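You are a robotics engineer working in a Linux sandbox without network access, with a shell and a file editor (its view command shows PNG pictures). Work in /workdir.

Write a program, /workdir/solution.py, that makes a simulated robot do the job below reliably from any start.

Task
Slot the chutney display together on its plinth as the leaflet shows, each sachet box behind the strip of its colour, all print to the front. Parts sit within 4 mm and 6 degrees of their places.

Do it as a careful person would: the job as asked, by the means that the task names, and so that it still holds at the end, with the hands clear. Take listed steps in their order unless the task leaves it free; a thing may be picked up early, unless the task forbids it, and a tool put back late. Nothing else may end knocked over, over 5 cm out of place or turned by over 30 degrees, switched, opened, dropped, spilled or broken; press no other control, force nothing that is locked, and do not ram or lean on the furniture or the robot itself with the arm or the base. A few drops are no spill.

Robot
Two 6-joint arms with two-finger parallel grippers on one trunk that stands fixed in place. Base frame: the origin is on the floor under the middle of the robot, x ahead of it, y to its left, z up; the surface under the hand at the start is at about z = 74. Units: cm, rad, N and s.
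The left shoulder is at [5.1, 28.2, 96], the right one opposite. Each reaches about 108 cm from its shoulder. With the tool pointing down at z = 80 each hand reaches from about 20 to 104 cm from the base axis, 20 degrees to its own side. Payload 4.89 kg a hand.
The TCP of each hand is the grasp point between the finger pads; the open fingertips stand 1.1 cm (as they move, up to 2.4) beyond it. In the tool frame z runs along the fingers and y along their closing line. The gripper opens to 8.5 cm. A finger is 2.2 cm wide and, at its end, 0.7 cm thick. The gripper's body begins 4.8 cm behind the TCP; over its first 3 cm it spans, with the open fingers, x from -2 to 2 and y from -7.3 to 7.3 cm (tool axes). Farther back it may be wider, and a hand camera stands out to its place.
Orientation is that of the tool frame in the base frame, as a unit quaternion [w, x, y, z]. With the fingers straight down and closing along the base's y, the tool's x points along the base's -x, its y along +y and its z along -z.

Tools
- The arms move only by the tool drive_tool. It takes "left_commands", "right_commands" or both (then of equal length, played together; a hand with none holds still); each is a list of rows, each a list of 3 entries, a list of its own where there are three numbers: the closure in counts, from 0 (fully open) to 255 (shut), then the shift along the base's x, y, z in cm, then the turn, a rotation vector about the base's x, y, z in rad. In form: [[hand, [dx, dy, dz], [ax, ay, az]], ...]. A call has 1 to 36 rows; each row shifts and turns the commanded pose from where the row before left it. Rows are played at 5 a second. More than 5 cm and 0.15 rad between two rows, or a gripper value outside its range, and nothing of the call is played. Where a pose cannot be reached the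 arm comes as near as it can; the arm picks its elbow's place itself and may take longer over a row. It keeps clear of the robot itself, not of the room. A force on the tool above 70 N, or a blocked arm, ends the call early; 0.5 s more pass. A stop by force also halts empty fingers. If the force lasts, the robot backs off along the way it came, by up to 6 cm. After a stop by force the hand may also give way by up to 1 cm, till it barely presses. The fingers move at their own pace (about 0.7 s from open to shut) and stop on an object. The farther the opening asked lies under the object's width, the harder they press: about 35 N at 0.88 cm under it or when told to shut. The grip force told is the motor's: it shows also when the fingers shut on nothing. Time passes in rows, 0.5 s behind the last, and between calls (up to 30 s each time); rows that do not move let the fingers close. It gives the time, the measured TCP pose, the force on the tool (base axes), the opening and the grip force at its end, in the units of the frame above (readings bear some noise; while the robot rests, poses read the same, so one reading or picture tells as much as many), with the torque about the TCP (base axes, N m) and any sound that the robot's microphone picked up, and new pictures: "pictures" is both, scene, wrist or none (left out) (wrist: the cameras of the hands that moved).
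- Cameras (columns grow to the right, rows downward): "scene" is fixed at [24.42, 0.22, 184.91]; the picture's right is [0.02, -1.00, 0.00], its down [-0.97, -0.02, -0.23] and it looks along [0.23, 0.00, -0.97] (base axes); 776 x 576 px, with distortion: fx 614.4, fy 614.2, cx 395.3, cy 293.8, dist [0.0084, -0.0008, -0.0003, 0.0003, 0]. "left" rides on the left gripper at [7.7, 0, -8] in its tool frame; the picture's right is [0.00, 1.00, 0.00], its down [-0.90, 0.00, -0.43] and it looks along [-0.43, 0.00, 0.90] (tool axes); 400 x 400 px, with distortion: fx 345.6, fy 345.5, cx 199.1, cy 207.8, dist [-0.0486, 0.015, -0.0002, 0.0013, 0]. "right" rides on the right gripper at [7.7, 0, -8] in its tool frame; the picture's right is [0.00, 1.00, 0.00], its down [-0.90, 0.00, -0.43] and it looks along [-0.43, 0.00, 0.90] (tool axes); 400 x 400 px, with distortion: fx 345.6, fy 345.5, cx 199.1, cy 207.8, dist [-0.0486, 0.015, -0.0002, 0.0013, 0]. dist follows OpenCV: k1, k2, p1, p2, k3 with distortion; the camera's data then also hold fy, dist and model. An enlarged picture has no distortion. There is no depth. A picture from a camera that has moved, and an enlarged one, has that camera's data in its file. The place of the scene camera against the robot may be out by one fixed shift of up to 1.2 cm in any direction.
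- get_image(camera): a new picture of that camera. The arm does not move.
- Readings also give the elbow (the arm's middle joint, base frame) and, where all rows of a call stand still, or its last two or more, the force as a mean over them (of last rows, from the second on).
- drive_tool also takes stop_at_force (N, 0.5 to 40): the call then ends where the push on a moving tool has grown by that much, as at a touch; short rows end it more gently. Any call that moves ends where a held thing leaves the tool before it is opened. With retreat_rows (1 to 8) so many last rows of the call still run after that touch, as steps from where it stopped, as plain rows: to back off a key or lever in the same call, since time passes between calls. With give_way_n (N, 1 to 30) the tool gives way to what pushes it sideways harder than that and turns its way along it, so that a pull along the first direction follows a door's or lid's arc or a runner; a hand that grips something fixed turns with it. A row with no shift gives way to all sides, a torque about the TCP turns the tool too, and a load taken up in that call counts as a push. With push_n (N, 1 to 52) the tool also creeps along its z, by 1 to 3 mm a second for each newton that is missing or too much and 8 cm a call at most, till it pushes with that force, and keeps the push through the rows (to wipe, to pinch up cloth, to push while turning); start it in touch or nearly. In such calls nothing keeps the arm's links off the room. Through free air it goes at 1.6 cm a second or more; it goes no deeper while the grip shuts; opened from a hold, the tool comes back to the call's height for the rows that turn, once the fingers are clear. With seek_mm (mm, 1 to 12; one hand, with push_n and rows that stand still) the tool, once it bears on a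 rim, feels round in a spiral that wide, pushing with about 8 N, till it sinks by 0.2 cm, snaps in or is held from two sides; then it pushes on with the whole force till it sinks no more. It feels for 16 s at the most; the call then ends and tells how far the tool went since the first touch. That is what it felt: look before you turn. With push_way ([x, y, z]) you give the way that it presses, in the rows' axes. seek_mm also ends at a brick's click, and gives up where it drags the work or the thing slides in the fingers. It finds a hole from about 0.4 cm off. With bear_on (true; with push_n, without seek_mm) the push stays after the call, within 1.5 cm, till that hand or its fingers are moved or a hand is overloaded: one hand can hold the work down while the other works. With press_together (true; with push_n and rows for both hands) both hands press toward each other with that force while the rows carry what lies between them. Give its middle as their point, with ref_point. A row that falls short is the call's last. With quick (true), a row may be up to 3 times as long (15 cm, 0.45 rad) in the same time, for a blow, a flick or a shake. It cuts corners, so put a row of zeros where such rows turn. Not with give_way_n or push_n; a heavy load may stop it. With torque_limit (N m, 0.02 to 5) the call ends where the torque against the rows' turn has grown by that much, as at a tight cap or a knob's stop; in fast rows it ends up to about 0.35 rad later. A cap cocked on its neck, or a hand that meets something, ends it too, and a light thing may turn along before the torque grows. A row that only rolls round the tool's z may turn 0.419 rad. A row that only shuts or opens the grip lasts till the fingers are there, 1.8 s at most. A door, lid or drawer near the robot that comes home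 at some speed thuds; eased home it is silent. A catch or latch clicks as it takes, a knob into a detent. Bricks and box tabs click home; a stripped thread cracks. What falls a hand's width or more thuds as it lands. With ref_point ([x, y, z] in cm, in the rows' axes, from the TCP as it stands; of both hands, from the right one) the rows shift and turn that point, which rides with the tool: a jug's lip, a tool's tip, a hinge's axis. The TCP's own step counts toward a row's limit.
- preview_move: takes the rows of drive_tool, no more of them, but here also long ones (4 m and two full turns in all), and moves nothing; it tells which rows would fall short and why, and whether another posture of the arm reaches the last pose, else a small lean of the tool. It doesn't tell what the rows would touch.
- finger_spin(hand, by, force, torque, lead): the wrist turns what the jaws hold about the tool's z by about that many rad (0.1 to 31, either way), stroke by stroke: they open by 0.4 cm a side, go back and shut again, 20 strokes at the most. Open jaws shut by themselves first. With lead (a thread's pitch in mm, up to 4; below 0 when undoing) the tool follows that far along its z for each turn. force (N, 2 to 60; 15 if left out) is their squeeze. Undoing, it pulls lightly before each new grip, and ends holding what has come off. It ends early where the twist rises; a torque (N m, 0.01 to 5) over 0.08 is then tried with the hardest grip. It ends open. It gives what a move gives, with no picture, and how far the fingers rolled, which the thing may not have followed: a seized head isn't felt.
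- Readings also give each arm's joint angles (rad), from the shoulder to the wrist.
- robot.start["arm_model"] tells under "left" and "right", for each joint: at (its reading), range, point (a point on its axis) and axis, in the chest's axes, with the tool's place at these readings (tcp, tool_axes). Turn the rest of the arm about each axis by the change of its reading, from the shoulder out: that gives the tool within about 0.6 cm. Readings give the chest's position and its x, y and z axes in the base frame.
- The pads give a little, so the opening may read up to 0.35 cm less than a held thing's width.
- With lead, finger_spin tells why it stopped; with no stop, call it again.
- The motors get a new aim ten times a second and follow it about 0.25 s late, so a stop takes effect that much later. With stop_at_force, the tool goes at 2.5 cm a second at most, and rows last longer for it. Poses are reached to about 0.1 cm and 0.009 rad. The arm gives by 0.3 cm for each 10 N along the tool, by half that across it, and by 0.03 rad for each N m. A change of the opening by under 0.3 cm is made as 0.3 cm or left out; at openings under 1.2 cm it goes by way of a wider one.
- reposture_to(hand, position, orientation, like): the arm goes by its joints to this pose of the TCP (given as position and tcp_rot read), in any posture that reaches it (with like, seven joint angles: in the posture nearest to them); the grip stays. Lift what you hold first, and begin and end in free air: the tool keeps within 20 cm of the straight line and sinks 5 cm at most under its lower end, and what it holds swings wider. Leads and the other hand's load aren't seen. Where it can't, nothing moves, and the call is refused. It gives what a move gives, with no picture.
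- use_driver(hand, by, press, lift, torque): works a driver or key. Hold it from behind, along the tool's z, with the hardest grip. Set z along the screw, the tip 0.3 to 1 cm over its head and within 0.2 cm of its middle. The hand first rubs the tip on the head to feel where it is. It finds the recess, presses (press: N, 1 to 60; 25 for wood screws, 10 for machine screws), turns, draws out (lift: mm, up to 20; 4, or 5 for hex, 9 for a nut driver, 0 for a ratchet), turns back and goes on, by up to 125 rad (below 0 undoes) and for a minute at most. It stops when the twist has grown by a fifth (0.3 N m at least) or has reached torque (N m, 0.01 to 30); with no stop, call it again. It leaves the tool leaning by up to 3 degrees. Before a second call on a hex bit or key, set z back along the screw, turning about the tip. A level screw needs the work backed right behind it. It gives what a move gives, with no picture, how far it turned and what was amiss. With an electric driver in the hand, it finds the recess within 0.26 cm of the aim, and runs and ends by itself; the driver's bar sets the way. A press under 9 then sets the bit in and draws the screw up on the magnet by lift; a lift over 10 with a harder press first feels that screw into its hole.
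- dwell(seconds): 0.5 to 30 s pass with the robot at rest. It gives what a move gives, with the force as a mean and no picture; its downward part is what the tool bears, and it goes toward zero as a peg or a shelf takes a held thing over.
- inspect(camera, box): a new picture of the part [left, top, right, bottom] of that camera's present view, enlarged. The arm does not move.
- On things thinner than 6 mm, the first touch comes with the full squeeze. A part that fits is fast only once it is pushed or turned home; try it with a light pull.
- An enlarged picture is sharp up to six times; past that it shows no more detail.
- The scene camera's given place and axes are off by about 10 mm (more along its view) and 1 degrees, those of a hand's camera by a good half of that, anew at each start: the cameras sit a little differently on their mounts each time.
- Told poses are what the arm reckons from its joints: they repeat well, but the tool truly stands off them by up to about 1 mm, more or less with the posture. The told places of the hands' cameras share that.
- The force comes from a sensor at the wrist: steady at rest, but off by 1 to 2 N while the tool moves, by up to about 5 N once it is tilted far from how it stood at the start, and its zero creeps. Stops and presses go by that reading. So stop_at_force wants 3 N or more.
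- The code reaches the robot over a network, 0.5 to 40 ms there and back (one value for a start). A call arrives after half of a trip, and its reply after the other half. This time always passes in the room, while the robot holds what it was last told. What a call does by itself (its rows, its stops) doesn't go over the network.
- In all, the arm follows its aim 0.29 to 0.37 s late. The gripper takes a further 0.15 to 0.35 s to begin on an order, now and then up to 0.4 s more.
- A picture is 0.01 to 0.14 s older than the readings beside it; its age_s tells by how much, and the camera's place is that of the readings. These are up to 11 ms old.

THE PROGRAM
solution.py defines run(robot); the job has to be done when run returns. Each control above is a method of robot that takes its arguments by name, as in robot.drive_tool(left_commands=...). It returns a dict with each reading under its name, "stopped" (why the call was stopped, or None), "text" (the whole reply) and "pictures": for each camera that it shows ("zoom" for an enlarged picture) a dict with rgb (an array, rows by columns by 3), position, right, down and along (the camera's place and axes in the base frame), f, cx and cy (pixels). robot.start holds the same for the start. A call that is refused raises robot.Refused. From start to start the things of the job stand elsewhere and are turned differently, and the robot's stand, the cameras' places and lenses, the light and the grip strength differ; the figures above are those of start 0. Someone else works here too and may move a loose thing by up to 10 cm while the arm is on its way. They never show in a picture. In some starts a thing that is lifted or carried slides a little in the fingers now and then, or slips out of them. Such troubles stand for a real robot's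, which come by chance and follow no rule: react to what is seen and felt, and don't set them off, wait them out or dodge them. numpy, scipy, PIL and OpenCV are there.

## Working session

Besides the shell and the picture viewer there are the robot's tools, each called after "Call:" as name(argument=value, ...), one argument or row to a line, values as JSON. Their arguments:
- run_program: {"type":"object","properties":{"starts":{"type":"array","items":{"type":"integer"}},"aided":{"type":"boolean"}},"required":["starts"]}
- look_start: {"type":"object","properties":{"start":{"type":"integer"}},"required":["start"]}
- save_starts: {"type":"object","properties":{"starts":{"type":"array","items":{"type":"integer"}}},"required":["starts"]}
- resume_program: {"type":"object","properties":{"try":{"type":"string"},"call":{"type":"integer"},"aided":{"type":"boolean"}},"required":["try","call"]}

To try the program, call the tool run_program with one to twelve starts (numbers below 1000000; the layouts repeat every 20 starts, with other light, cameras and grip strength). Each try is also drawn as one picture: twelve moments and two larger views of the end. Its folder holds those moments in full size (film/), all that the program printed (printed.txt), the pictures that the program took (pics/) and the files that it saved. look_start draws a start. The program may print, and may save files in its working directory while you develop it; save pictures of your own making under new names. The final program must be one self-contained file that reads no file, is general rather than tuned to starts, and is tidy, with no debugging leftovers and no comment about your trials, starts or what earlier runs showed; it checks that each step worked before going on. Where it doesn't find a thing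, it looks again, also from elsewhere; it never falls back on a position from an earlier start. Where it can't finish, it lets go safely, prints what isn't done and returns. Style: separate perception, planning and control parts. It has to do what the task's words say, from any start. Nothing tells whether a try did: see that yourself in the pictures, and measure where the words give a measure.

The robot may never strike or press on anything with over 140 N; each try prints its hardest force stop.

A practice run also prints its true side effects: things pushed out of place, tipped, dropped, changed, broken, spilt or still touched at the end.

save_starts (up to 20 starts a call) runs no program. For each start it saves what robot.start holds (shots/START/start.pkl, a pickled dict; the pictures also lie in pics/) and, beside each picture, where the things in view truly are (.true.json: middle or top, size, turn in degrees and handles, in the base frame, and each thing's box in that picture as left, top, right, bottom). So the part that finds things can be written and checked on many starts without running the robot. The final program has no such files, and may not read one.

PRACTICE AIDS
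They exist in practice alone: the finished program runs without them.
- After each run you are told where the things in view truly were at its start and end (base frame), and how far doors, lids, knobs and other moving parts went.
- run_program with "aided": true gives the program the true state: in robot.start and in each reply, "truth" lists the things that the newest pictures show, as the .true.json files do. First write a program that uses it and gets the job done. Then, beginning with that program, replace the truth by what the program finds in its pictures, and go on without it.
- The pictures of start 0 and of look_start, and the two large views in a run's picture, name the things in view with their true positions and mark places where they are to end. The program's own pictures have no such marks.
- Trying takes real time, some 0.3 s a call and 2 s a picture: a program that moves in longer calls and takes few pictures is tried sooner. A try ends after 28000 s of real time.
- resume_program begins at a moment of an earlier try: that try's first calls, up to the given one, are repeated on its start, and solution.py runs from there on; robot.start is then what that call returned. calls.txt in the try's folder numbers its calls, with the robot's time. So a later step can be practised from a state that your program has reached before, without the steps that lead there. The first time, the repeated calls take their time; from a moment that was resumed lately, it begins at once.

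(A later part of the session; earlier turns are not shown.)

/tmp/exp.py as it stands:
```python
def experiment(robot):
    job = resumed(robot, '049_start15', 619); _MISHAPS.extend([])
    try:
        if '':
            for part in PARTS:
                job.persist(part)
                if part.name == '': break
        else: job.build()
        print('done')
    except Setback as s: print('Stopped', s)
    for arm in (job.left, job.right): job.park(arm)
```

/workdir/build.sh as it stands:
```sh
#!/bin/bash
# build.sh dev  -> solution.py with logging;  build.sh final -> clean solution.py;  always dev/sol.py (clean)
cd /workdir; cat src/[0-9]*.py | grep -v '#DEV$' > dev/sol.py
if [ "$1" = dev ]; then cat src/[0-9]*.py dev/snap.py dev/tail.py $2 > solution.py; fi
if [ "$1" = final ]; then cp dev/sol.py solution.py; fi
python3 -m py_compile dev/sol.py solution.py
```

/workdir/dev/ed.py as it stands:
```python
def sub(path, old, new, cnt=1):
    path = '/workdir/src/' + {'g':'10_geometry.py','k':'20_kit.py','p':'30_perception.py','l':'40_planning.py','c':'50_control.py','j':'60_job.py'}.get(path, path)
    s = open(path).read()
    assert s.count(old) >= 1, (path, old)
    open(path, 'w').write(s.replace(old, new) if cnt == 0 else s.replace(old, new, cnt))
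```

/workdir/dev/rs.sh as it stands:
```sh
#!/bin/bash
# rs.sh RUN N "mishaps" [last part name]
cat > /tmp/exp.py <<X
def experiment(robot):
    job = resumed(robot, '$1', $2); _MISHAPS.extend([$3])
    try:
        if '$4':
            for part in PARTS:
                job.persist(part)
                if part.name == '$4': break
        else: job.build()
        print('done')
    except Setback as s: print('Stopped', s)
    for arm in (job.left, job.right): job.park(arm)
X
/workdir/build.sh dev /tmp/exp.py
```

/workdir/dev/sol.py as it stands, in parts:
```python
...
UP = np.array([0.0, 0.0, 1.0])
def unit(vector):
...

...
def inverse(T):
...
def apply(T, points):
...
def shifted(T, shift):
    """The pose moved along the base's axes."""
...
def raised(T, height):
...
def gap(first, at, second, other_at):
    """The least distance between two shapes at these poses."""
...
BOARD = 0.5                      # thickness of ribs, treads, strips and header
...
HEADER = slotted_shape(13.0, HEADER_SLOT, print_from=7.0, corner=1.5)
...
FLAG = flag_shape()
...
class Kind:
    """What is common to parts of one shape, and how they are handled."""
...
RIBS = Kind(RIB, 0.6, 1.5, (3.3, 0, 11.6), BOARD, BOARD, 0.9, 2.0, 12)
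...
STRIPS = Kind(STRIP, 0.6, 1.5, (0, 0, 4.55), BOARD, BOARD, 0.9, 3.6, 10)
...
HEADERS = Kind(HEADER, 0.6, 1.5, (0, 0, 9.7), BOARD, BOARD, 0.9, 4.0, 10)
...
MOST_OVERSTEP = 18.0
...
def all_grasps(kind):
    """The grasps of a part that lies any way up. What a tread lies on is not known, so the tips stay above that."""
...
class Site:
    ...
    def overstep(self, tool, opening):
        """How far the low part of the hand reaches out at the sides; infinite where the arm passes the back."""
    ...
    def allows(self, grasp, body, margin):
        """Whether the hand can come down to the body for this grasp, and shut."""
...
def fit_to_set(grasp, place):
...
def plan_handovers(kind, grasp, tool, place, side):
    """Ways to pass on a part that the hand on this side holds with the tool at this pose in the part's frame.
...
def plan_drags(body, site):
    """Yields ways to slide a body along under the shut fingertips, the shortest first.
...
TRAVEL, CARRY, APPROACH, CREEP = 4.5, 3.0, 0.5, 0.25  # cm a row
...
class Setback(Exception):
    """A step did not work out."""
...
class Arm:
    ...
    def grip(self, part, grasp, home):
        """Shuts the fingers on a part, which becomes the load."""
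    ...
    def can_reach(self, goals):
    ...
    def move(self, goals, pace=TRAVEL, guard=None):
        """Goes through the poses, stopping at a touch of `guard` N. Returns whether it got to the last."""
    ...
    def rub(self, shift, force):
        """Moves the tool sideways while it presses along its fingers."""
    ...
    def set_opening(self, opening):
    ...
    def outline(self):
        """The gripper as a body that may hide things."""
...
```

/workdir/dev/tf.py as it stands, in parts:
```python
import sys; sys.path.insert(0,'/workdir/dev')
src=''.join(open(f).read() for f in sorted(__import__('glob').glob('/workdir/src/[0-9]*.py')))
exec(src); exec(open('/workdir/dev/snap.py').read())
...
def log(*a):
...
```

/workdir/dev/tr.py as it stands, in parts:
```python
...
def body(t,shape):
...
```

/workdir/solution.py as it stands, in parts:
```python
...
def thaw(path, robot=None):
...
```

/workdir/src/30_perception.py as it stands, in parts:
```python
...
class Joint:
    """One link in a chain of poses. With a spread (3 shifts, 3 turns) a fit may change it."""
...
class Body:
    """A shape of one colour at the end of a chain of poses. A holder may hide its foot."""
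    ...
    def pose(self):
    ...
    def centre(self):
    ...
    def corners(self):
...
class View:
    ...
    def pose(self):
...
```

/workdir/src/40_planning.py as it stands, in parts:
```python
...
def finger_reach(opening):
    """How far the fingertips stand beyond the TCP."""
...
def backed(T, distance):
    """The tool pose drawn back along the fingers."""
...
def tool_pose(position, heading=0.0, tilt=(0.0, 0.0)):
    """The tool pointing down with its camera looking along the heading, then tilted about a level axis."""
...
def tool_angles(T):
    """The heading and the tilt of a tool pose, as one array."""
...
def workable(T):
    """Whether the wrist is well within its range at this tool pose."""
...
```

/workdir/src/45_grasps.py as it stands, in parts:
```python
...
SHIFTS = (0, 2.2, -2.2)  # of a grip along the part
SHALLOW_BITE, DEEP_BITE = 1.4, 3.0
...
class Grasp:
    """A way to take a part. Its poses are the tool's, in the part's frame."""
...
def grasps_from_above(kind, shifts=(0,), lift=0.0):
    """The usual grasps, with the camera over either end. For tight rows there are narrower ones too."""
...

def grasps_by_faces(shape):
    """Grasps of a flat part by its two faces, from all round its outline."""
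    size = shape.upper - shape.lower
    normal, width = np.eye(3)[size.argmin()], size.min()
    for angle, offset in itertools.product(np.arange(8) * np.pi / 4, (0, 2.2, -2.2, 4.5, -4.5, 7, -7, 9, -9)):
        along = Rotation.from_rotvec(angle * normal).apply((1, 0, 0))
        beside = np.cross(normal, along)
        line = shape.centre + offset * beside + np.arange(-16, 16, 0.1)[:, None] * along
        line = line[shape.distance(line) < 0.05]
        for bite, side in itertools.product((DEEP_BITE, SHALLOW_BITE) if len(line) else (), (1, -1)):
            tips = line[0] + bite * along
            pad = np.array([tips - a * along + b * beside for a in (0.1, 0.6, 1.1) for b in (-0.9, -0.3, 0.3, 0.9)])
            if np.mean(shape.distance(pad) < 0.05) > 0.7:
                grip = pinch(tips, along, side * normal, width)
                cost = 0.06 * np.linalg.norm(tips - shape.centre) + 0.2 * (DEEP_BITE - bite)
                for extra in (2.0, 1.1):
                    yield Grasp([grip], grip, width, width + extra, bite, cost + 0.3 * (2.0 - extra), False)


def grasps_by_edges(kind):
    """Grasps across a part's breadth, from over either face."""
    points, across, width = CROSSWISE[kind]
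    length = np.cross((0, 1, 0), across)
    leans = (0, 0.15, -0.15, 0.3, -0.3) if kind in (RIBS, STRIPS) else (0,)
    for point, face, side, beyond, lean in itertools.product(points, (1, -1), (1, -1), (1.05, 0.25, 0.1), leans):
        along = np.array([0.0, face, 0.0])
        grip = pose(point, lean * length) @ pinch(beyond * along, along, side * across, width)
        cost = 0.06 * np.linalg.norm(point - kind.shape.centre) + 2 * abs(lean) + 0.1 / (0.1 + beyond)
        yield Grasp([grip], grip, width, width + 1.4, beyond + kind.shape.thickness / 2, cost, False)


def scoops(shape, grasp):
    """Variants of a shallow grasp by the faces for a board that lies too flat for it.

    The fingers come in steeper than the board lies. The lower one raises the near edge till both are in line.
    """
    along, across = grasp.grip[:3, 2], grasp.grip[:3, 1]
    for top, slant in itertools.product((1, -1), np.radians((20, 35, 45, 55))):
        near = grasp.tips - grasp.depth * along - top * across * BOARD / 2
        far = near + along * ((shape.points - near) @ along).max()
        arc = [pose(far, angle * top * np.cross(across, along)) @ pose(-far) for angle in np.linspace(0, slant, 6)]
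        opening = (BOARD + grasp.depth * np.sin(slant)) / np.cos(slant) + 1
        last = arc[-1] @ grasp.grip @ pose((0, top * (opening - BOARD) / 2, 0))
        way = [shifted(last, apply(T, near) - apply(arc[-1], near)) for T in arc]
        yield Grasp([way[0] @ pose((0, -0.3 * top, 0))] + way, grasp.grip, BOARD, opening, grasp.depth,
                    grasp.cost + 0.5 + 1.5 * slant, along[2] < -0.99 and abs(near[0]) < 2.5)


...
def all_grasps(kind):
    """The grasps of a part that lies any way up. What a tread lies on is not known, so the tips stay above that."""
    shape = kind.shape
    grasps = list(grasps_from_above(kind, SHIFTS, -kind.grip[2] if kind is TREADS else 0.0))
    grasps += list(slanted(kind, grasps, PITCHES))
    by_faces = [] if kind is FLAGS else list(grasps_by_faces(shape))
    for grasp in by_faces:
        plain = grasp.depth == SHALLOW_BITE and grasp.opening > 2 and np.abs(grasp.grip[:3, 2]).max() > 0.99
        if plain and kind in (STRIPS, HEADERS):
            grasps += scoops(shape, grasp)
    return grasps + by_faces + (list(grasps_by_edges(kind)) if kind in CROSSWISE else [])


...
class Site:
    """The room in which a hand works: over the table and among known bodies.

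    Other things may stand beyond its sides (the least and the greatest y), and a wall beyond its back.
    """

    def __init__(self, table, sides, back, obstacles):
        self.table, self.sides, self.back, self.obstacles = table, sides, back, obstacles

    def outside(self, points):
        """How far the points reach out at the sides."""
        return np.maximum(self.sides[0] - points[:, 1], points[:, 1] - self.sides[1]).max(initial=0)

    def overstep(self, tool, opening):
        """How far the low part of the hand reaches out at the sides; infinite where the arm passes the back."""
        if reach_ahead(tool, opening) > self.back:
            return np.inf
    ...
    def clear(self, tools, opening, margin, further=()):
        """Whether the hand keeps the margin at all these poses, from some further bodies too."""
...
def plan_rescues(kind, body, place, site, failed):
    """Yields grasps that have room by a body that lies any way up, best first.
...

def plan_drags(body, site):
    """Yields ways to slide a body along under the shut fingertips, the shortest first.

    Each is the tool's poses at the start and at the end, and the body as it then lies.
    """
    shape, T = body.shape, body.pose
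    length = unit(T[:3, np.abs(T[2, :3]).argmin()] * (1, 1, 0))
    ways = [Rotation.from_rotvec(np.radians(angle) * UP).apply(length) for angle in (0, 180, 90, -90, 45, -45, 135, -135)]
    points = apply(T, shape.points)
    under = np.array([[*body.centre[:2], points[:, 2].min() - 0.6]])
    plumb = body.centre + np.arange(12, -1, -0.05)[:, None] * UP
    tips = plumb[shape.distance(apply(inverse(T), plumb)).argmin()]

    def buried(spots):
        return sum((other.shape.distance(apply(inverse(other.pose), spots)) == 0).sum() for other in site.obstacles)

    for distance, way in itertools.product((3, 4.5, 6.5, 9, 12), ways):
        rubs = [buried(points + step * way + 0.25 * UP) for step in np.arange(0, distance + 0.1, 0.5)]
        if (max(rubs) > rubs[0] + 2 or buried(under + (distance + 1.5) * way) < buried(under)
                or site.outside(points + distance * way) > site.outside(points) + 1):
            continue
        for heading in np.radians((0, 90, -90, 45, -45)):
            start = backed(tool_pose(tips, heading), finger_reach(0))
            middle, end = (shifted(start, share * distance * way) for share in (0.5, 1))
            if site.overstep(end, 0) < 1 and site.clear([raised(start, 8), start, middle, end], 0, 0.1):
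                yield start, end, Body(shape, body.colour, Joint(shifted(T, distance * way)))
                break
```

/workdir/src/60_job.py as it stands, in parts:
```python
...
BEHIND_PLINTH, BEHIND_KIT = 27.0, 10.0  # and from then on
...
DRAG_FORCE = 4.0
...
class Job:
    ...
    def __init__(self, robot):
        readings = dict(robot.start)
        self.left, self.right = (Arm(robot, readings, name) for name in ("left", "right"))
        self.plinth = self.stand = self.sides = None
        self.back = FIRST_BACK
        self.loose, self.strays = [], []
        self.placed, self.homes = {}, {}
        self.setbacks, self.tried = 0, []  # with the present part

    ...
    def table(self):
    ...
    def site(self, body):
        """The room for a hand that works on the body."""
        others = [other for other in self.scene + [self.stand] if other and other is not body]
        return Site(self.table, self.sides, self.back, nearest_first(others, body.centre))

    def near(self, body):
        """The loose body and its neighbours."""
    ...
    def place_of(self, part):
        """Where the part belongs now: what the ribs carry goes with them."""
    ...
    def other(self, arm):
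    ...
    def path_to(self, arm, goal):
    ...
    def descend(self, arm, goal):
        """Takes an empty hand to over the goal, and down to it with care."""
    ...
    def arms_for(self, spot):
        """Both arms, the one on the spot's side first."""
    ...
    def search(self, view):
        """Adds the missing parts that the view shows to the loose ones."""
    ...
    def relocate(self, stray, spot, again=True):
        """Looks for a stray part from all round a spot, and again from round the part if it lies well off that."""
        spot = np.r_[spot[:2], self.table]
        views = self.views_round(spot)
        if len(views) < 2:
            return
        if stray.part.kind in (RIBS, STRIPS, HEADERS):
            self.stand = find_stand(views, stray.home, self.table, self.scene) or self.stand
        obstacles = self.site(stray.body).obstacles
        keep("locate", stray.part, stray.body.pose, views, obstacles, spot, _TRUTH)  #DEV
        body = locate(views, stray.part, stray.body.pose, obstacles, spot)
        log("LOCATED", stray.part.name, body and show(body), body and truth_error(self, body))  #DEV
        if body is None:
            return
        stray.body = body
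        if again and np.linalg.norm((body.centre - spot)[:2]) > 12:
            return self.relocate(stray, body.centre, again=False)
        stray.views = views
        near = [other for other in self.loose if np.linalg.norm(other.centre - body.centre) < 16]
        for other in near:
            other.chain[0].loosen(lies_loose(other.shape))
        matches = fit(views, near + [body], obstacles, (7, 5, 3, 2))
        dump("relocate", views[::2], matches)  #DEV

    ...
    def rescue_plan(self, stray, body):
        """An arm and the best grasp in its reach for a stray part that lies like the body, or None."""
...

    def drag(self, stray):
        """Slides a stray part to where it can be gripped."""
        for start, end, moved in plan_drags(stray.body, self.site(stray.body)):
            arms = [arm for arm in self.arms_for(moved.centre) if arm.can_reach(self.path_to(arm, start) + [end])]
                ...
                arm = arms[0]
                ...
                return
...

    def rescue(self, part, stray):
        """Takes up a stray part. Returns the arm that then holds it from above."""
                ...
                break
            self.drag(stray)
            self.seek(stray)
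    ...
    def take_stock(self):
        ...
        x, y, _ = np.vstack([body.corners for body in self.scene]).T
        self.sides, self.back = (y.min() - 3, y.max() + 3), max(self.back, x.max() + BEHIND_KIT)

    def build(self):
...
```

```bash
cd /workdir && cat > dev/tr2.py <<'EOF'
exec(open('/workdir/dev/tf.py').read())
import collections
def why(run,n,k=0):
    job=thaw('/workdir/runs/%s/c%04d.pkl'%(run,n))
    st=job.strays[k]; body=st.body; kind=st.part.kind; site=job.site(body); place=job.place_of(st.part)
    print('==',run,n,st.part.name,body.centre,'normal',body.pose[:3,1],'up',body.pose[:3,2],'back %.1f'%site.back,'sides',np.round(site.sides,1),'low %.2f'%(apply(body.pose,body.shape.points)[:,2].min()-job.table))
    c=collections.Counter(); ok=[]
    for g in all_grasps(kind):
        tool=body.pose@g.way[0]; typ=('scoop' if len(g.way)>1 else 'above' if g.final else 'edge' if g.width>2 else 'face')
        if not workable(tool): c[typ,'unworkable']+=1; continue
        if site.overstep(tool,g.opening)>=MOST_OVERSTEP: c[typ,'overstep']+=1; continue
        if not site.allows(g,body,0.08): c[typ,'room']+=1; continue
        if not (fit_to_set(g,place) or any(plan_handovers(kind,g,g.grip,place,s) for s in (1,-1))): c[typ,'handover']+=1; continue
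        c[typ,'OK']+=1; ok.append(g)
    print(sorted(c.items()))
    for g in ok[:5]: print('   ',g.tips,g.opening,np.degrees(tool_angles(body.pose@g.way[0])))
    print('   drags',[tuple(np.round((e-s)[:2,3],1).tolist()) for s,e,m in plan_drags(body,site)][:14])
    return job
if __name__=='__main__':
  for a in (('052_start0',176),('052_start0',248),('052_start6',201),('052_start17',254,0),('052_start17',254,1)):
    t=time.time(); why(*a); print('%.1f s'%(time.time()-t))
EOF
python3 dev/tr2.py; grep -n -B1 -A22 "^def rib_shape" src/20_kit.py; grep -n "^RIBS\|^TREADS\|^STRIPS\|^BOXES\|^HEADERS\|^FLAGS" -A1 src/20_kit.py
```

```text
== 052_start0 176 left rib [75.05 20.13 79.24] normal [ 0.32  0.41 -0.85] up [ 0.79 -0.62 -0.  ] back 84.1 sides [-42.1  53.7] low -0.04
[(('above', 'unworkable'), 15), (('edge', 'room'), 30), (('edge', 'unworkable'), 30), (('face', 'unworkable'), 468)]
   drags [(2.4, -1.9), (1.9, 2.4)]
2.9 s
== 052_start0 248 left rib [75.25 20.39 78.82] normal [ 0.29  0.38 -0.88] up [ 0.8  -0.61 -0.  ] back 84.1 sides [-42.1  53.7] low -0.07
[(('above', 'unworkable'), 15), (('edge', 'room'), 30), (('edge', 'unworkable'), 30), (('face', 'unworkable'), 468)]
   drags [(1.8, 2.4)]
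2.7 s
== 052_start6 201 middle rib [54.21 10.86 83.84] normal [ 0.79  0.11 -0.6 ] up [0.59 0.11 0.8 ] back 71.7 sides [-57.9  36.7] low 1.92
[(('above', 'overstep'), 15), (('edge', 'room'), 18), (('edge', 'unworkable'), 42), (('face', 'overstep'), 96), (('face', 'unworkable'), 372)]
   drags [(0.5, -3.0), (-0.5, 3.0), (-1.8, -2.4)]
2.7 s
== 052_start17 254 left rib [79.77 23.95 74.21] normal [ 0.  0. -1.] up [-0.71 -0.71 -0.  ] back 84.8 sides [-46.3  41.2] low -0.03
[(('above', 'unworkable'), 15), (('edge', 'overstep'), 30), (('edge', 'unworkable'), 30), (('face', 'unworkable'), 468)]
   drags []
2.6 s
== 052_start17 254 left rib [56.43 34.84 83.94] normal [0.77 0.64 0.08] up [-0.06 -0.05  1.  ] back 84.8 sides [-46.3  41.2] low 0.50
[(('above', 'OK'), 8), (('above', 'handover'), 7), (('edge', 'unworkable'), 60), (('face', 'OK'), 22), (('face', 'handover'), 48), (('face', 'overstep'), 8), (('face', 'room'), 86), (('face', 'unworkable'), 304)]
    [ 3.3  0.  11.6] 2.7 [-50.24   2.98  -3.32]
    [ 5.5  0.  11.6] 2.7 [-50.24   2.98  -3.32]
    [ 1.1  0.  11.6] 2.7 [-50.24   2.98  -3.32]
    [ 3.3  0.  11.6] 2.7 [-49.68  13.95   5.92]
    [ 3.3  0.  11.6] 2.7 [-50.8   -8.1  -12.42]
   drags [(3.0, -0.3), (-3.0, 0.3), (4.5, -0.4)]
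8.1 s
32-
33:def rib_shape():
34-    outline = [(9.9, 0), (-9.9, 0)]
35-    for front, height in zip(STEP_FRONTS, STEP_HEIGHTS):
36-        tab = front + TAB_BEHIND
37-        outline += [(front, height)] + notch(front + NOTCH_BEHIND, height, -NOTCH_DEPTH)
38-        outline += [(tab - 0.9, height), (tab - 0.9, height + 0.35), (tab - 0.75, height + 0.5),
39-                    (tab + 0.75, height + 0.5), (tab + 0.9, height + 0.35), (tab + 0.9, height),
40-                    (front + 6, height)]
41-    outline += [(8.1, POST_TOP)] + notch(POST_MIDDLE, POST_TOP, -POST_NOTCH_DEPTH) + [(9.9, POST_TOP)]
42-    return Shape([Prism(outline, 1, -BOARD / 2, BOARD / 2)], anchor=(4.2, 0, 14.6))
43-
44-
45-def slotted_shape(height, slot, print_from, corner=0.0):
46-    outline = [(-10.5, 0)] + [p for x in RIB_PLACES for p in notch(x, 0, slot)] + [(10.5, 0)]
47-    if corner:
48-        outline += [(10.5, height - corner), (10.5 - corner, height),
49-                    (corner - 10.5, height), (-10.5, height - corner)]
50-    else:
51-        outline += [(10.5, height), (-10.5, height)]
52-    return Shape([Prism(outline, 1, -BOARD / 2, BOARD / 2)], print_area=(-8.5, 8.5, print_from, height - 0.7))
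53-
54-
55-def throats(holes, top):
123:RIBS = Kind(RIB, 0.6, 1.5, (3.3, 0, 11.6), BOARD, BOARD, 0.9, 2.0, 12)
124:TREADS = Kind(TREAD, 1.4, 0.0, (-2.2, 0, -0.4), 4.6, 0.45, 0.9, 0.6, 9)
125:STRIPS = Kind(STRIP, 0.6, 1.5, (0, 0, 4.55), BOARD, BOARD, 0.9, 3.6, 10)
126:BOXES = Kind(BOX, 0.0, 0.1, (0, 0, 3.9), 2.8, 0.35, 0.4, 2.3, 5)
127:HEADERS = Kind(HEADER, 0.6, 1.5, (0, 0, 9.7), BOARD, BOARD, 0.9, 4.0, 10)
128:FLAGS = Kind(FLAG, 0.55, 2.5, (0, -0.15, 15.8), 1.1, 0.9, 2.2, 2.0, 8)
129-
```

```bash
cd /workdir && cat > /tmp/e.py <<'EOF'
import sys; sys.path.insert(0,'/workdir/dev')
from ed import sub
sub('45_grasps.py','''def scoops(shape, grasp):
    """Variants of a shallow grasp by the faces for a board that lies too flat for it.
''','''def scoops(kind, grasp):
    """Variants of a grasp by the faces for a board that lies too flat for it.
''')
sub('45_grasps.py','''far = near + along * ((shape.points - near) @ along).max()''','''far = near + along * ((kind.shape.points - near) @ along).max()''')
sub('45_grasps.py','''along[2] < -0.99 and abs(near[0]) < 2.5)''','''along[2] < -0.99 and abs(near[0] - kind.grip[0]) < 2.5)''')
sub('45_grasps.py','''        plain = grasp.depth == SHALLOW_BITE and grasp.opening > 2 and np.abs(grasp.grip[:3, 2]).max() > 0.99
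        if plain and kind in (STRIPS, HEADERS):
            grasps += scoops(shape, grasp)
''','''        if kind in BOARDS and grasp.opening > 2 and np.abs(grasp.grip[:3, 2]).max() > 0.99:
            grasps += scoops(kind, grasp)
''')
sub('k','''FLAGS = Kind(FLAG, 0.55, 2.5, (0, -0.15, 15.8), 1.1, 0.9, 2.2, 2.0, 8)
''','''FLAGS = Kind(FLAG, 0.55, 2.5, (0, -0.15, 15.8), 1.1, 0.9, 2.2, 2.0, 8)
BOARDS = (RIBS, STRIPS, HEADERS)  # they come upright in the stand
''')
sub('j','''stray.part.kind in (RIBS, STRIPS, HEADERS):''','''stray.part.kind in BOARDS:''')
EOF
python3 /tmp/e.py; cat > dev/tq.py <<'EOF'
__name__='x'
exec(open('/workdir/dev/tr2.py').read())
for a in (('052_start0',176),('052_start0',248),('052_start6',201),('049_start15',617),('052_start10',840),('052_start10',944)):
    t=time.time(); job=why(*a); 
    st=job.strays[0]
    for g in itertools.islice(plan_rescues(st.part.kind,st.body,job.place_of(st.part),job.site(st.body),[]),4):
        print('  plan',g.tips,'op %.1f'%g.opening,g.depth,g.final,'cost %.2f'%g.cost,np.degrees(tool_angles(st.body.pose@g.way[0])))
    print('%.1f s'%(time.time()-t))
EOF
python3 dev/tq.py 2>&1 | grep -v "^    \["
```

```text
== 052_start0 176 left rib [75.05 20.13 79.24] normal [ 0.32  0.41 -0.85] up [ 0.79 -0.62 -0.  ] back 84.1 sides [-42.1  53.7] low -0.04
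[(('above', 'unworkable'), 15), (('edge', 'room'), 30), (('edge', 'unworkable'), 30), (('face', 'unworkable'), 468), (('scoop', 'OK'), 1), (('scoop', 'handover'), 2), (('scoop', 'overstep'), 145), (('scoop', 'room'), 92), (('scoop', 'unworkable'), 752)]
   drags [(2.4, -1.9), (1.9, 2.4)]
  plan [-0.9   0.    9.45] op 6.2 3.0 False cost 1.99 [-38.16  -2.81   2.31]
5.2 s
== 052_start0 248 left rib [75.25 20.39 78.82] normal [ 0.29  0.38 -0.88] up [ 0.8  -0.61 -0.  ] back 84.1 sides [-42.1  53.7] low -0.07
[(('above', 'unworkable'), 15), (('edge', 'room'), 30), (('edge', 'unworkable'), 30), (('face', 'unworkable'), 468), (('scoop', 'overstep'), 154), (('scoop', 'room'), 86), (('scoop', 'unworkable'), 752)]
   drags [(1.8, 2.4)]
4.2 s
== 052_start6 201 middle rib [54.21 10.86 83.84] normal [ 0.79  0.11 -0.6 ] up [0.59 0.11 0.8 ] back 71.7 sides [-57.9  36.7] low 1.92
[(('above', 'overstep'), 15), (('edge', 'room'), 18), (('edge', 'unworkable'), 42), (('face', 'overstep'), 96), (('face', 'unworkable'), 372), (('scoop', 'handover'), 2), (('scoop', 'overstep'), 12), (('scoop', 'room'), 114), (('scoop', 'unworkable'), 864)]
   drags [(0.5, -3.0), (-0.5, 3.0), (-1.8, -2.4)]
5.7 s
== 049_start15 617 header [51.61 21.61 76.15] normal [0. 0. 1.] up [-0.98  0.17 -0.  ] back 84.5 sides [-51.8  44.4] low 2.01
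[(('above', 'unworkable'), 18), (('face', 'unworkable'), 504), (('scoop', 'OK'), 3), (('scoop', 'handover'), 14), (('scoop', 'overstep'), 50), (('scoop', 'room'), 209), (('scoop', 'unworkable'), 620)]
   drags [(-3.0, 0.5), (3.0, -0.5), (0.5, 3.0), (-1.7, 2.5), (2.5, 1.7), (-4.4, 0.8), (4.4, -0.8), (0.8, 4.4), (-2.6, 3.7), (3.7, 2.6), (-6.4, 1.1), (6.4, -1.1), (1.1, 6.4), (-3.7, 5.3)]
  plan [ 9.1  0.  11. ] op 2.6 1.4 False cost 2.35 [-10.04  54.12  -9.59]
  plan [ 9.1  0.  11. ] op 3.1 1.4 False cost 2.61 [-10.04  44.27  -7.84]
  plan [ 9.1  0.  11. ] op 3.9 1.4 False cost 2.87 [-10.04  34.42  -6.1 ]
8.5 s
Traceback (most recent call last):
  File "/workdir/dev/tq.py", line 4, in <module>
    t=time.time(); job=why(*a);
                       ~~~^^^^
  File "<string>", line 5, in why
IndexError: list index out of range
```

```bash
cd /workdir && cp -r src /tmp/src_before_shove && cat > /tmp/e.py <<'EOF'
import sys,re; sys.path.insert(0,'/workdir/dev')
from ed import sub
G='45_grasps.py'
sub(G,'''def grasps_by_faces(shape):
    """Grasps of a flat part by its two faces, from all round its outline."""
    size = shape.upper - shape.lower
''','''def grasps_by_faces(kind):
    """Grasps of a flat part by its two faces, from all round its outline."""
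    shape = kind.shape
    size = shape.upper - shape.lower
''')
sub(G,'''                for extra in (2.0, 1.1):
                    yield Grasp([grip], grip, width, width + extra, bite, cost + 0.3 * (2.0 - extra), False)
''','''                final = (kind in BOARDS and along[2] < -0.99 and abs(tips[0] - kind.grip[0]) < 6
                         and (kind is not STRIPS or bite == SHALLOW_BITE))
                for extra in (2.0, 1.1):
                    yield Grasp([grip], grip, width, width + extra, bite, cost + 0.3 * (2.0 - extra), final)
''')
sub(G,'''                cost = 0.06 * np.linalg.norm(tips - shape.centre) + 0.2 * (DEEP_BITE - bite)
''','''                cost = 0.5 + 0.06 * np.linalg.norm(tips - shape.centre) + 0.2 * (DEEP_BITE - bite)
''')
sub(G,'''        cost = 0.06 * np.linalg.norm(point - kind.shape.centre) + 2 * abs(lean) + 0.1 / (0.1 + beyond)
''','''        cost = 0.5 + 0.06 * np.linalg.norm(point - kind.shape.centre) + 2 * abs(lean) + 0.1 / (0.1 + beyond)
''')
sub(G,'''def scoops(kind, grasp):''','''def scoops(shape, grasp):''')
sub(G,'''((kind.shape.points - near) @ along)''','''((shape.points - near) @ along)''')
sub(G,'''        yield Grasp([way[0] @ pose((0, -0.3 * top, 0))] + way, grasp.grip, BOARD, opening, grasp.depth,
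                    grasp.cost + 0.5 + 1.5 * slant, along[2] < -0.99 and abs(near[0] - kind.grip[0]) < 2.5)
''','''        yield replace(grasp, way=[way[0] @ pose((0, -0.3 * top, 0))] + way, opening=opening,
                      cost=grasp.cost + 0.5 + 1.5 * slant)
''')
sub(G,'''    shape = kind.shape
    grasps = list(grasps_from_above(kind, SHIFTS,''','''    grasps = list(grasps_from_above(kind, SHIFTS,''')
sub(G,'list(grasps_by_faces(shape))','list(grasps_by_faces(kind))')
sub(G,'grasps += scoops(kind, grasp)','grasps += scoops(kind.shape, grasp)')
sub(G,'''    Other things may stand beyond its sides (the least and the greatest y), and a wall beyond its back.
    """

    def __init__(self, table, sides, back, obstacles):
        self.table, self.sides, self.back, self.obstacles = table, sides, back, obstacles
''','''    Other things may stand beyond its sides (the least and the greatest y). The table may end before its front,
    and a wall may stand beyond its back.
    """

    def __init__(self, table, sides, front, back, obstacles):
        self.table, self.sides, self.front, self.back, self.obstacles = table, sides, front, back, obstacles

    def buried(self, points):
        """How many of the points lie within obstacles."""
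        return sum((body.shape.distance(apply(inverse(body.pose), points)) == 0).sum() for body in self.obstacles)

    def openness(self, body):
        """A measure of the room round a body, between the tall obstacles and the back."""
        tall = [other for other in self.obstacles if other.corners[:, 2].max() > self.table + 4]
        room = [gap(body.shape, body.pose, other.shape, other.pose) for other in tall]
        return np.minimum(room + [self.back - body.corners[:, 0].max()], 8).sum()
''')
s=open('/workdir/src/'+G).read()
i=s.index('def plan_drags(')
s=s[:i]+'''# ---- Sliding a part that cannot be gripped ----

@dataclass(frozen=True, eq=False)
class Shove:
    """A way to slide a body with the shut fingers."""
    start: np.ndarray  # of the tool
    shift: np.ndarray
    on_top: bool       # whether the fingers drag it by its top rather than push on its edge
    moved: Body        # as it then lies


def pushing(body, site, way, moved, distance):
    """The shove that pushes on the body's edge from behind its middle, or None."""
    offsets = apply(body.pose, body.shape.points) - body.centre
    in_line = offsets[np.abs(offsets @ np.cross(UP, way)) < 1.1]
    ahead = in_line @ way
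    behind = body.centre + (ahead.min() - 1.9) * way + in_line[ahead < ahead.min() + 0.6, 2].max() * UP
    shift = (distance + 1.2) * way
    for depth, turn in itertools.product((1.2, 0.7, 0.35, 0.2), np.radians((90, -90, 0, 180))):
        start = backed(tool_pose(behind - depth * UP, np.arctan2(way[1], way[0]) + turn), finger_reach(0))
        track = [shifted(start, share * shift) for share in np.linspace(0, 1, 5)]
        if (workable(start) and max(site.overstep(T, 0) for T in track[::4]) < 6 and site.clear(track, 0, 0.1)
                and site.clear([raised(start, height) for height in (0, 3, 8)], 0, 0.1, [body])):
            return Shove(start, shift, False, moved)
    return None


def dragging(body, site, way, moved, distance):
    """The shove that drags the body by the top of its middle, or None."""
    plumb = body.centre + np.arange(12, -1, -0.05)[:, None] * UP
    tips = plumb[body.shape.distance(apply(inverse(body.pose), plumb)).argmin()]
    for heading in np.radians((0, 90, -90, 45, -45)):
        start = backed(tool_pose(tips, heading), finger_reach(0))
        track = [shifted(start, share * distance * way) for share in (0, 0.5, 1)]
        if site.overstep(track[-1], 0) < 1 and site.clear([raised(start, 8)] + track, 0, 0.1):
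            return Shove(start, distance * way, True, moved)
    return None


def plan_shoves(body, site):
    """The ways to slide a body past the obstacles: pushes before drags, and short ones before long ones.

    A board that stands in a slot is left there. The header stays on what it lies on, as it cannot be taken
    off the bare table.
    """
    T, points = body.pose, apply(body.pose, body.shape.points)
    if T[2, 2] > 0.98 and site.buried(points + 0.25 * UP) > 20:
        return []
    length = unit(T[:3, np.abs(T[2, :3]).argmin()] * (1, 1, 0))
    ways = Rotation.from_rotvec(np.outer(np.radians((0, 180, 90, -90, 45, -45, 135, -135)), UP)).apply(length)
    under = np.array([[*body.centre[:2], points[:, 2].min() - 0.6]])
    shoves = []
    for distance, way in itertools.product((3, 4.5, 6.5, 9, 12), ways):
        moved = Body(body.shape, body.colour, Joint(shifted(T, distance * way)))
        rubs = [site.buried(points + step * way + 0.25 * UP) for step in np.arange(0, distance + 0.1, 0.5)]
        drops = body.shape is HEADER and site.buried(under + (distance + 1.5) * way) < site.buried(under)
        leaves = (site.outside(points + distance * way) > site.outside(points) + 1
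                  or moved.centre[0] < min(site.front, body.centre[0]))
        if max(rubs) <= rubs[0] + 2 and not drops and not leaves:
            shoves.append(pushing(body, site, way, moved, distance) or dragging(body, site, way, moved, distance))
    return sorted(filter(None, shoves), key=lambda shove: shove.on_top)
'''
open('/workdir/src/'+G,'w').write(s)

s=open('/workdir/src/60_job.py').read()
i=s.index('    def drag(self, stray):'); j=s.index('    def rescue(self, part, stray):')
s=s[:i]+'''    def shove_plan(self, stray):
        """An arm and a shove that takes a stray part to where it can be gripped or, failing that, into the open."""
        site = self.site(stray.body)
        shoves = plan_shoves(stray.body, site)
        useful = (shove for shove in shoves if self.rescue_plan(stray, shove.moved))
        others = sorted(shoves, key=lambda shove: 3 * shove.on_top - site.openness(shove.moved))
        for shove in itertools.chain(useful, others if self.setbacks > 1 else ()):
            for arm in self.arms_for(shove.moved.centre):
                if arm.can_reach(self.path_to(arm, shove.start) + [shifted(shove.start, shove.shift)]):
                    return arm, shove
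        self.tried.clear()
        raise Setback("it lies where it cannot be gripped")

    def shove(self, stray):
        """Slides a stray part that cannot be gripped where it lies."""
        arm, shove = self.shove_plan(stray)
        log("shove", shove.shift, shove.on_top, shove.start[:3, 3], bool(self.rescue_plan(stray, shove.moved)))  #DEV
        arm.set_opening(0)
        self.descend(arm, raised(shove.start, 1))
        stray.body, stray.views = shove.moved, []
        if shove.on_top:
            arm.move([raised(shove.start, -1)], CREEP, guard=3)
            arm.rub(shove.shift, DRAG_FORCE)
        else:
            arm.move([shove.start], CREEP, guard=3)
            arm.move([shifted(arm.aim, shove.shift)], APPROACH, guard=8)
            log("pushed", arm.pose[:3, 3] - shove.start[:3, 3], arm.force)  #DEV
            arm.move([shifted(arm.aim, -unit(shove.shift))], APPROACH, guard=8)
        arm.move([raised(arm.aim, 6)], APPROACH, guard=12)

'''+s[j:]
s=s.replace('self.drag(stray)','self.shove(stray)')
s=s.replace('Site(self.table, self.sides, self.back,','Site(self.table, self.sides, self.front, self.back,')
s=s.replace('self.plinth = self.stand = self.sides = None','self.plinth = self.stand = self.sides = self.front = None')
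s=s.replace('''        self.sides, self.back = (y.min() - 3, y.max() + 3), max(self.back, x.max() + BEHIND_KIT)
''','''        self.sides = y.min() - 3, y.max() + 3
        self.front, self.back = x.min() + 3, max(self.back, x.max() + BEHIND_KIT)
''')
open('/workdir/src/60_job.py','w').write(s)
EOF
python3 /tmp/e.py; grep -n -A10 "^def resumed" dev/*.py; cat > dev/tr2.py <<'EOF'
exec(open('/workdir/dev/tf.py').read())
import collections
def why(run,n,k=0,full=True):
    job=thaw('/workdir/runs/%s/c%04d.pkl'%(run,n))
    if not hasattr(job,'front'): job.front=job.plinth.centre[0]-16
    st=job.strays[k]; body=st.body; kind=st.part.kind; site=job.site(body); place=job.place_of(st.part)
    print('==',run,n,st.part.name,body.centre,'normal',body.pose[:3,1],'back %.1f'%site.back,'low %.2f'%(apply(body.pose,body.shape.points)[:,2].min()-job.table))
    for g in itertools.islice(plan_rescues(kind,body,place,site,[]),3):
        print('  plan',g.tips,'op %.1f'%g.opening,g.depth,g.final,'cost %.2f'%g.cost,np.degrees(tool_angles(body.pose@g.way[0])))
    sh=plan_shoves(body,site)
    print('  shoves',[(*np.round((s.moved.centre-body.centre)[:2]).astype(int).tolist(),'T' if s.on_top else 'P',round(float(site.openness(s.moved)-site.openness(body)))) for s in sh])
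    if full:
        for s in sh:
            g=next(plan_rescues(kind,s.moved,place,site,[]),None)
            if g: print('  first useful',s.shift,s.on_top,g.tips,'op %.1f'%g.opening,g.final,'cost %.2f'%g.cost); break
    return job
if __name__=='__main__':
  for a in (('052_start0',176),('052_start6',201),('052_start17',254,0),('049_start15',617),('052_start10',944)):
    t=time.time(); why(*a); print('%.1f s'%(time.time()-t))
EOF
python3 dev/tr2.py
```

```text
dev/tail.py:81:def resumed(robot, run, n):
dev/tail.py-82-    job = thaw('/workdir/runs/%s/c%04d.pkl' % (run, n), _Counter(robot, n)); _JOB[0] = job
dev/tail.py-83-    for k, v in dict(stand=None, strays=[], homes={}, setbacks=0, tried=[]).items(): job.__dict__.setdefault(k, v)
dev/tail.py-84-    if 'back' not in job.__dict__: job.sides = (job.extent[0][1] - 3, job.extent[1][1] + 3); job.back = max(job.plinth.centre[0] + 27, job.extent[1][0] + 10)
dev/tail.py-85-    job.left.readings.update({k: v for k, v in robot.start.items() if k != 'text'})
dev/tail.py-86-    for arm in (job.left, job.right):
dev/tail.py-87-        if np.linalg.norm(difference(arm.aim, arm.pose)) > 0.3: print('DIVERGED', arm.name); arm.aim = arm.pose
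dev/tail.py-88-    return job
== 052_start0 176 left rib [75.05 20.13 79.24] normal [ 0.32  0.41 -0.85] back 84.1 low -0.04
  plan [-0.9   0.    9.45] op 6.2 3.0 False cost 2.49 [-38.16  -2.81   2.31]
  shoves [(2, -2, 'P', 6), (2, 2, 'P', -1), (4, -3, 'P', 4), (3, 4, 'P', -2), (5, -4, 'P', 9), (4, 5, 'P', -3), (7, -6, 'P', 11), (6, 7, 'P', -3), (9, -7, 'P', 3)]
  first useful [ 3.3 -2.6  0. ] False [-8.6   0.24  2.88] op 7.3 False cost 2.03
5.4 s
== 052_start6 201 middle rib [54.21 10.86 83.84] normal [ 0.79  0.11 -0.6 ] back 71.7 low 1.92
  shoves [(0, -3, 'P', 2), (0, 3, 'P', 6), (-2, -2, 'P', 2), (-3, -4, 'P', 1)]
  first useful [ 0.65 -4.15  0.  ] False [-0.    0.    9.45] op 3.9 True cost 2.76
4.7 s
== 052_start17 254 left rib [79.77 23.95 74.21] normal [ 0.  0. -1.] back 84.8 low -0.03
  shoves []
2.6 s
== 049_start15 617 header [51.61 21.61 76.15] normal [0. 0. 1.] back 84.5 low 2.01
  plan [ 9.1  0.  11. ] op 2.6 1.4 False cost 2.85 [-10.04  54.12  -9.59]
  plan [ 9.1  0.  11. ] op 3.1 1.4 False cost 3.11 [-10.04  44.27  -7.84]
  plan [ 9.1  0.  11. ] op 3.9 1.4 False cost 3.37 [-10.04  34.42  -6.1 ]
  shoves [(-3, 1, 'P', 5), (3, -1, 'P', -2), (-2, 2, 'P', 9), (2, 2, 'P', 9), (-4, 1, 'P', 3), (4, -1, 'P', -1), (4, 3, 'P', 8), (-6, 1, 'P', 6), (6, -1, 'P', -3), (5, 4, 'P', 14), (-9, 2, 'P', 11), (7, 5, 'P', 18), (10, 7, 'P', 20), (1, 3, 'T', 10), (1, 4, 'T', 16), (-3, 4, 'T', 14), (1, 6, 'T', 20), (-4, 5, 'T', 19), (2, 9, 'T', 20), (-5, 7, 'T', 16), (2, 12, 'T', 18), (-7, 10, 'T', 18)]
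  first useful [-4.14  0.73  0.  ] False [9.1 0.  8.7] op 2.6 False cost 2.80
11.6 s
== 052_start10 944 header [74.08 28.55 76.19] normal [-0. -0. -1.] back 87.6 low 1.96
  plan [-9.1  0.   8.7] op 3.9 1.4 False cost 3.32 [ -7.07 -34.77   4.43]
  plan [-9.1  0.   6.5] op 3.9 1.4 False cost 3.31 [ -7.07 -34.77   4.43]
  plan [-9.1  0.   8.7] op 3.1 1.4 False cost 3.06 [ -7.06 -44.7    5.66]
  shoves [(0, -3, 'P', -8), (0, 3, 'P', 2), (3, 0, 'P', -2), (1, 4, 'P', 3), (4, -1, 'P', -3), (1, 6, 'P', -2), (6, -1, 'P', -4), (9, -1, 'P', -5), (12, -1, 'P', -12), (-3, 0, 'T', -1), (2, -2, 'T', -6), (-2, -2, 'T', -6), (2, 2, 'T', 0), (-2, 2, 'T', 3), (-4, 1, 'T', -3), (3, -4, 'T', -10), (-4, -3, 'T', -15), (4, 3, 'T', 0), (-3, 4, 'T', 4), (-6, 1, 'T', -1), (5, 4, 'T', -6), (-4, 5, 'T', 5), (-9, 1, 'T', -4), (-12, 1, 'T', -6)]
  first useful [-0.52 -4.17  0.  ] False [-9.1  0.   8.7] op 3.9 False cost 3.32
5.1 s
```

```bash
cd /workdir && sed -i "s/^    job.left.readings.update({k: v for k, v in robot.start.items() if k != 'text'})/    job.__dict__.setdefault('front', job.plinth.centre[0] - 16)\n&/" dev/tail.py && dev/rs.sh 052_start0 87 "" "right rib"
```

```text
(no output)
```

Call:
resume_program(
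  try="052_start0",
  call=87,
  aided=true,
)

```text
start 0: the program ran to its end; ended at 389 s after 158 calls; force stops 0; side effects: none; picture: runs/053_start0/film.png
truly, at the start (base frame, cm): display plinth middle [53.8, 4.0, 75.2], turned -91.0 degrees; stepped rib middle [62.3, 39.2, 84.0], turned -80.0 degrees; stepped rib middle [67.2, 40.1, 84.0], turned -80.0 degrees; stepped rib middle [72.1, 40.9, 84.0], turned -80.0 degrees; display tread middle [36.8, -25.5, 75.6], turned -93.0 degrees; orange front strip middle [47.5, 36.5, 77.6], turned -80.0 degrees; mango sachet box middle [63.1, -20.5, 76.8], turned -91.0 degrees; display tread middle [45.1, -25.8, 75.6], turned -93.0 degrees; green front strip middle [52.4, 37.4, 77.6], turned -80.0 degrees; mint sachet box middle [38.5, 1.6, 76.8], turned -94.0 degrees; display tread middle [53.3, -26.2, 75.6], turned -93.0 degrees; purple front strip middle [42.6, 35.6, 77.6], turned -80.0 degrees; date sachet box middle [67.5, -22.0, 76.8], turned -90.0 degrees; red header board middle [57.3, 38.3, 81.1], turned -80.0 degrees; star flag middle [60.8, -35.6, 85.2], turned -88.0 degrees; leaflet middle [79.4, -18.0, 87.3], turned -90.0 degrees
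truly, at the end (base frame, cm): display plinth middle [53.7, 3.9, 75.2], turned -91.0 degrees; stepped rib middle [53.7, 11.4, 83.9], turned -1.0 degrees; stepped rib middle [53.7, 3.9, 83.9], turned -1.0 degrees; stepped rib middle [53.6, -3.6, 83.9], turned -1.0 degrees; display tread middle [36.8, -25.5, 75.6], turned -93.0 degrees; orange front strip middle [47.5, 36.5, 77.6], turned -80.0 degrees; mango sachet box middle [63.1, -20.5, 76.8], turned -91.0 degrees; display tread middle [45.1, -25.8, 75.6], turned -93.0 degrees; green front strip middle [52.4, 37.4, 77.6], turned -80.0 degrees; mint sachet box middle [38.5, 1.6, 76.8], turned -94.0 degrees; display tread middle [53.3, -26.2, 75.6], turned -93.0 degrees; purple front strip middle [42.6, 35.6, 77.6], turned -80.0 degrees; date sachet box middle [67.5, -22.0, 76.8], turned -90.0 degrees; red header board middle [56.9, 38.2, 81.1], turned -80.0 degrees; star flag middle [60.8, -35.6, 85.2], turned -88.0 degrees; coriander sauce bottle middle [46.2, -49.2, 84.2], turned -55.0 degrees
done
```

```bash
cd /workdir && grep -E "SETBACK|LOCATED|stopped|grasp |shove|pushed|PLACED|handover " runs/053_start0/log.txt | cut -c1-165 | head -40; dev/rs.sh 052_start6 149 "" "right rib"
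```

```text
  129 LOCATED left rib gold [74.74 20.05 79.55] yaw -128.8 tilt 89.9 ERR rel [ 0.   -0.   -0.01] yaw -0.0 tilt 90 plinth [-0.06 -0.05 -0.05]
  145 LOCATED left rib gold [74.78 20.04 79.49] yaw -129.1 tilt 90.2 ERR rel [ 0.01  0.03 -0.06] yaw -0.3 tilt 90 plinth [-0.06 -0.05 -0.05]
  165 grasp gold [74.73 20.1  79.41] yaw -129.0 tilt 89.8 opening 6.2 width 0.5 [-0.9   0.    9.45] False 7 [-39.1  -1.9   1.3]
  180 SETBACK left rib it slipped out of the fingers
  207 LOCATED left rib gold [67.55 12.66 83.78] yaw 33.8 tilt 89.9 ERR rel [ 0.09 -0.09 -0.07] yaw -2.4 tilt 90 plinth [ 0.04  0.05 -0.05]
  224 grasp gold [67.53 12.68 83.77] yaw 33.6 tilt 89.9 opening 2.5 width 0.5 [-6.9   0.    4.95] False 1 [-54.47   2.19  -3.3 ]
  234 handover [ 3.3  0.  11.6] [ 46.     4.58 105.9 ] [-90.  45.  -0.] [-90. -45.  -0.]
  292 PLACED left rib True [-0.05 -0.03 -0.02 | -0.24 -0.13 -0.07]
  307 grasp gold [67.12 40.06 83.87] yaw -79.8 tilt 0.1 opening 2.7 width 0.5 [ 3.3  0.  11.6] True 1 [-79.82   0.05  -0.1 ]
  338 PLACED middle rib True [-0.00  0.04 -0.02 |  0.07  0.04  0.03]
  351 grasp gold [72.72 41.12 83.86] yaw -79.8 tilt 4.4 opening 2.7 width 0.5 [ 3.3  0.  11.6] True 1 [-79.81  -0.82   4.32]
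  382 PLACED right rib True [-0.04  0.01 -0.00 | -0.01 -0.03 -0.02]
```

Call:
resume_program(
  try="052_start6",
  call=149,
  aided=true,
)

```text
start 6: the program ran to its end; ended at 314 s after 73 calls; force stops 0; side effects: none; picture: runs/054_start6/film.png
truly, at the start (base frame, cm): display plinth middle [41.6, -11.3, 75.2], turned -91.0 degrees; stepped rib middle [49.9, 19.2, 84.0], turned -102.0 degrees; stepped rib middle [54.7, 18.2, 84.0], turned -102.0 degrees; stepped rib middle [59.6, 17.1, 84.0], turned -102.0 degrees; display tread middle [27.9, -41.4, 75.6], turned -84.0 degrees; orange front strip middle [35.2, 22.4, 77.6], turned -102.0 degrees; mango sachet box middle [52.7, -35.1, 76.8], turned -89.0 degrees; display tread middle [36.2, -40.5, 75.6], turned -84.0 degrees; green front strip middle [40.1, 21.4, 77.6], turned -102.0 degrees; mint sachet box middle [25.0, -7.2, 76.8], turned -94.0 degrees; display tread middle [44.4, -39.6, 75.6], turned -84.0 degrees; purple front strip middle [30.3, 23.5, 77.6], turned -102.0 degrees; date sachet box middle [57.5, -37.0, 76.8], turned -90.0 degrees; red header board middle [45.0, 20.3, 81.1], turned -102.0 degrees; star flag middle [51.0, -51.4, 85.2], turned -88.0 degrees; flag foot middle [51.6, -51.4, 75.5], turned -88.0 degrees
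truly, at the end (base frame, cm): display plinth middle [41.6, -11.3, 75.2], turned -91.0 degrees; stepped rib middle [41.8, -3.8, 83.9], turned -1.0 degrees; stepped rib middle [41.7, -11.3, 83.9], turned -1.0 degrees; stepped rib middle [41.4, -18.8, 83.9], turned -1.0 degrees; display tread middle [27.9, -41.4, 75.6], turned -84.0 degrees; orange front strip middle [34.9, 22.4, 77.6], turned -102.0 degrees; mango sachet box middle [52.7, -35.1, 76.8], turned -89.0 degrees; display tread middle [36.2, -40.5, 75.6], turned -84.0 degrees; green front strip middle [39.8, 21.3, 77.6], turned -102.0 degrees; mint sachet box middle [25.0, -7.2, 76.8], turned -94.0 degrees; display tread middle [44.4, -39.6, 75.6], turned -84.0 degrees; purple front strip middle [30.0, 23.5, 77.6], turned -102.0 degrees; date sachet box middle [57.5, -37.0, 76.8], turned -90.0 degrees; red header board middle [44.2, 20.3, 81.1], turned -102.0 degrees; star flag middle [51.0, -51.4, 85.2], turned -88.0 degrees; pump barrel middle [51.0, 60.0, 80.1], turned -90.0 degrees
done
```

```bash
cd /workdir && grep -E "SETBACK|LOCATED|stopped|grasp |shove|pushed|PLACED|handover " runs/054_start6/log.txt | cut -c1-165 | head -40
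```

```text
  208 LOCATED middle rib gold [53.29 12.53 84.3 ] yaw -71.1 tilt 31.3 ERR rel [-0.05  0.06 -0.17] yaw -0.1 tilt 31 plinth [-0.07 -0.12 -0.03]
  229 grasp gold [53.24 12.55 84.27] yaw -71.1 tilt 31.4 opening 2.0 width 0.5 [-2.2   0.    8.95] True 7 [-71.28  -5.07  10.24]
  261 PLACED middle rib True [ 0.04  0.03 -0.02 | -0.11  0.14  0.02]
  274 grasp gold [59.27 17.11 83.91] yaw -102.3 tilt 0.2 opening 2.7 width 0.5 [ 3.3  0.  11.6] True 1 [-102.27    0.01   -0.21]
  306 PLACED right rib True [-0.05 -0.01  0.01 |  0.03 -0.01  0.15]
```

```bash
cd /workdir && cat > dev/scoopstat.py <<'EOF'
import glob,re,collections
c=collections.defaultdict(list)
for f in sorted(glob.glob('/workdir/runs/*/log.txt')):
    L=open(f).read().split('\n')
    for i,l in enumerate(L):
        m=re.search(r'grasp (\w+) .*opening ([\d.]+) width 0.5 (\[.*?\]) (True|False) 7',l)
        if m:
            res='?'
            for k in L[i+1:i+14]:
                if 'SETBACK' in k: res='slip' if 'slipped' in k else 'touch' if 'touched' in k else 'other'; break
                if 'carry' in k or 'handover' in k: res='ok'; break
            c[m.group(2),m.group(1) if m.group(1) in('red','gold') else 'strip'].append(f.split('/')[3].replace('_start','_')+':'+res)
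for k in sorted(c): print(k,' '.join(c[k]))
EOF
python3 dev/scoopstat.py; grep -A14 " 1362 grasp" runs/052_start10/log.txt | cut -c1-170 | head -8;  grep -A6 " 1161 grasp" runs/051_start15/log.txt | cut -c1-170
```

```text
('2.0', 'gold') 054_6:ok
('2.0', 'red') 048_4:ok
('2.6', 'red') 049_13:ok 049_15:touch 049_15:touch 049_15:touch 049_15:touch 049_15:touch 049_15:touch 049_15:touch 051_15:touch 051_15:ok 052_10:touch
('2.6', 'strip') 049_18:ok
('3.1', 'red') 051_15:touch 052_10:touch
('3.1', 'strip') 052_10:slip 052_10:ok
('3.9', 'red') 051_15:slip 052_10:slip 052_10:slip 052_10:touch 052_10:slip
('6.2', 'gold') 053_0:slip
 1362 grasp red [74.84 25.32 76.2 ] yaw -91.4 tilt 90.1 opening 3.9 width 0.5 [-9.1  0.  11. ] False 7 [ -1.36 -35.09   0.92]
 1380 gripped 0.0 24.2 [ 1.1 -0.9 -1.1]
 1380 SETBACK header it slipped out of the fingers
 1380    at [('left', array([79.36, 25.69, 95.17]), 0.0), ('right', array([ 41.96, -45.94, 113.93]), 8.51)]
 1380    checkpoint 840 setback
 1386    checkpoint 843 header
 1405    stand [0.29 0.35 0.37 0.33 0.26 0.15 0.03]
 1405    silhouettes [337.02 329.56 322.77 321.32 318.84 316.82]
 1161 grasp red [51.61 21.58 76.14] yaw -100.1 tilt 90.1 opening 3.9 width 0.5 [ 9.1  0.  11. ] False 7 [-10.04  34.43  -6.18]
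 1179 gripped 0.0 25.5 [ 0.4  0.8 -0.1]
 1179 SETBACK header it slipped out of the fingers
 1179    at [('left', array([47.04, 21.83, 95.  ]), 0.0), ('right', array([ 42.04, -45.97, 113.84]), 8.53)]
 1179    checkpoint 704 setback
 1185    checkpoint 707 header
 1204    stand [0.18 0.32 0.47 0.33 0.27 0.25 0.23]
```

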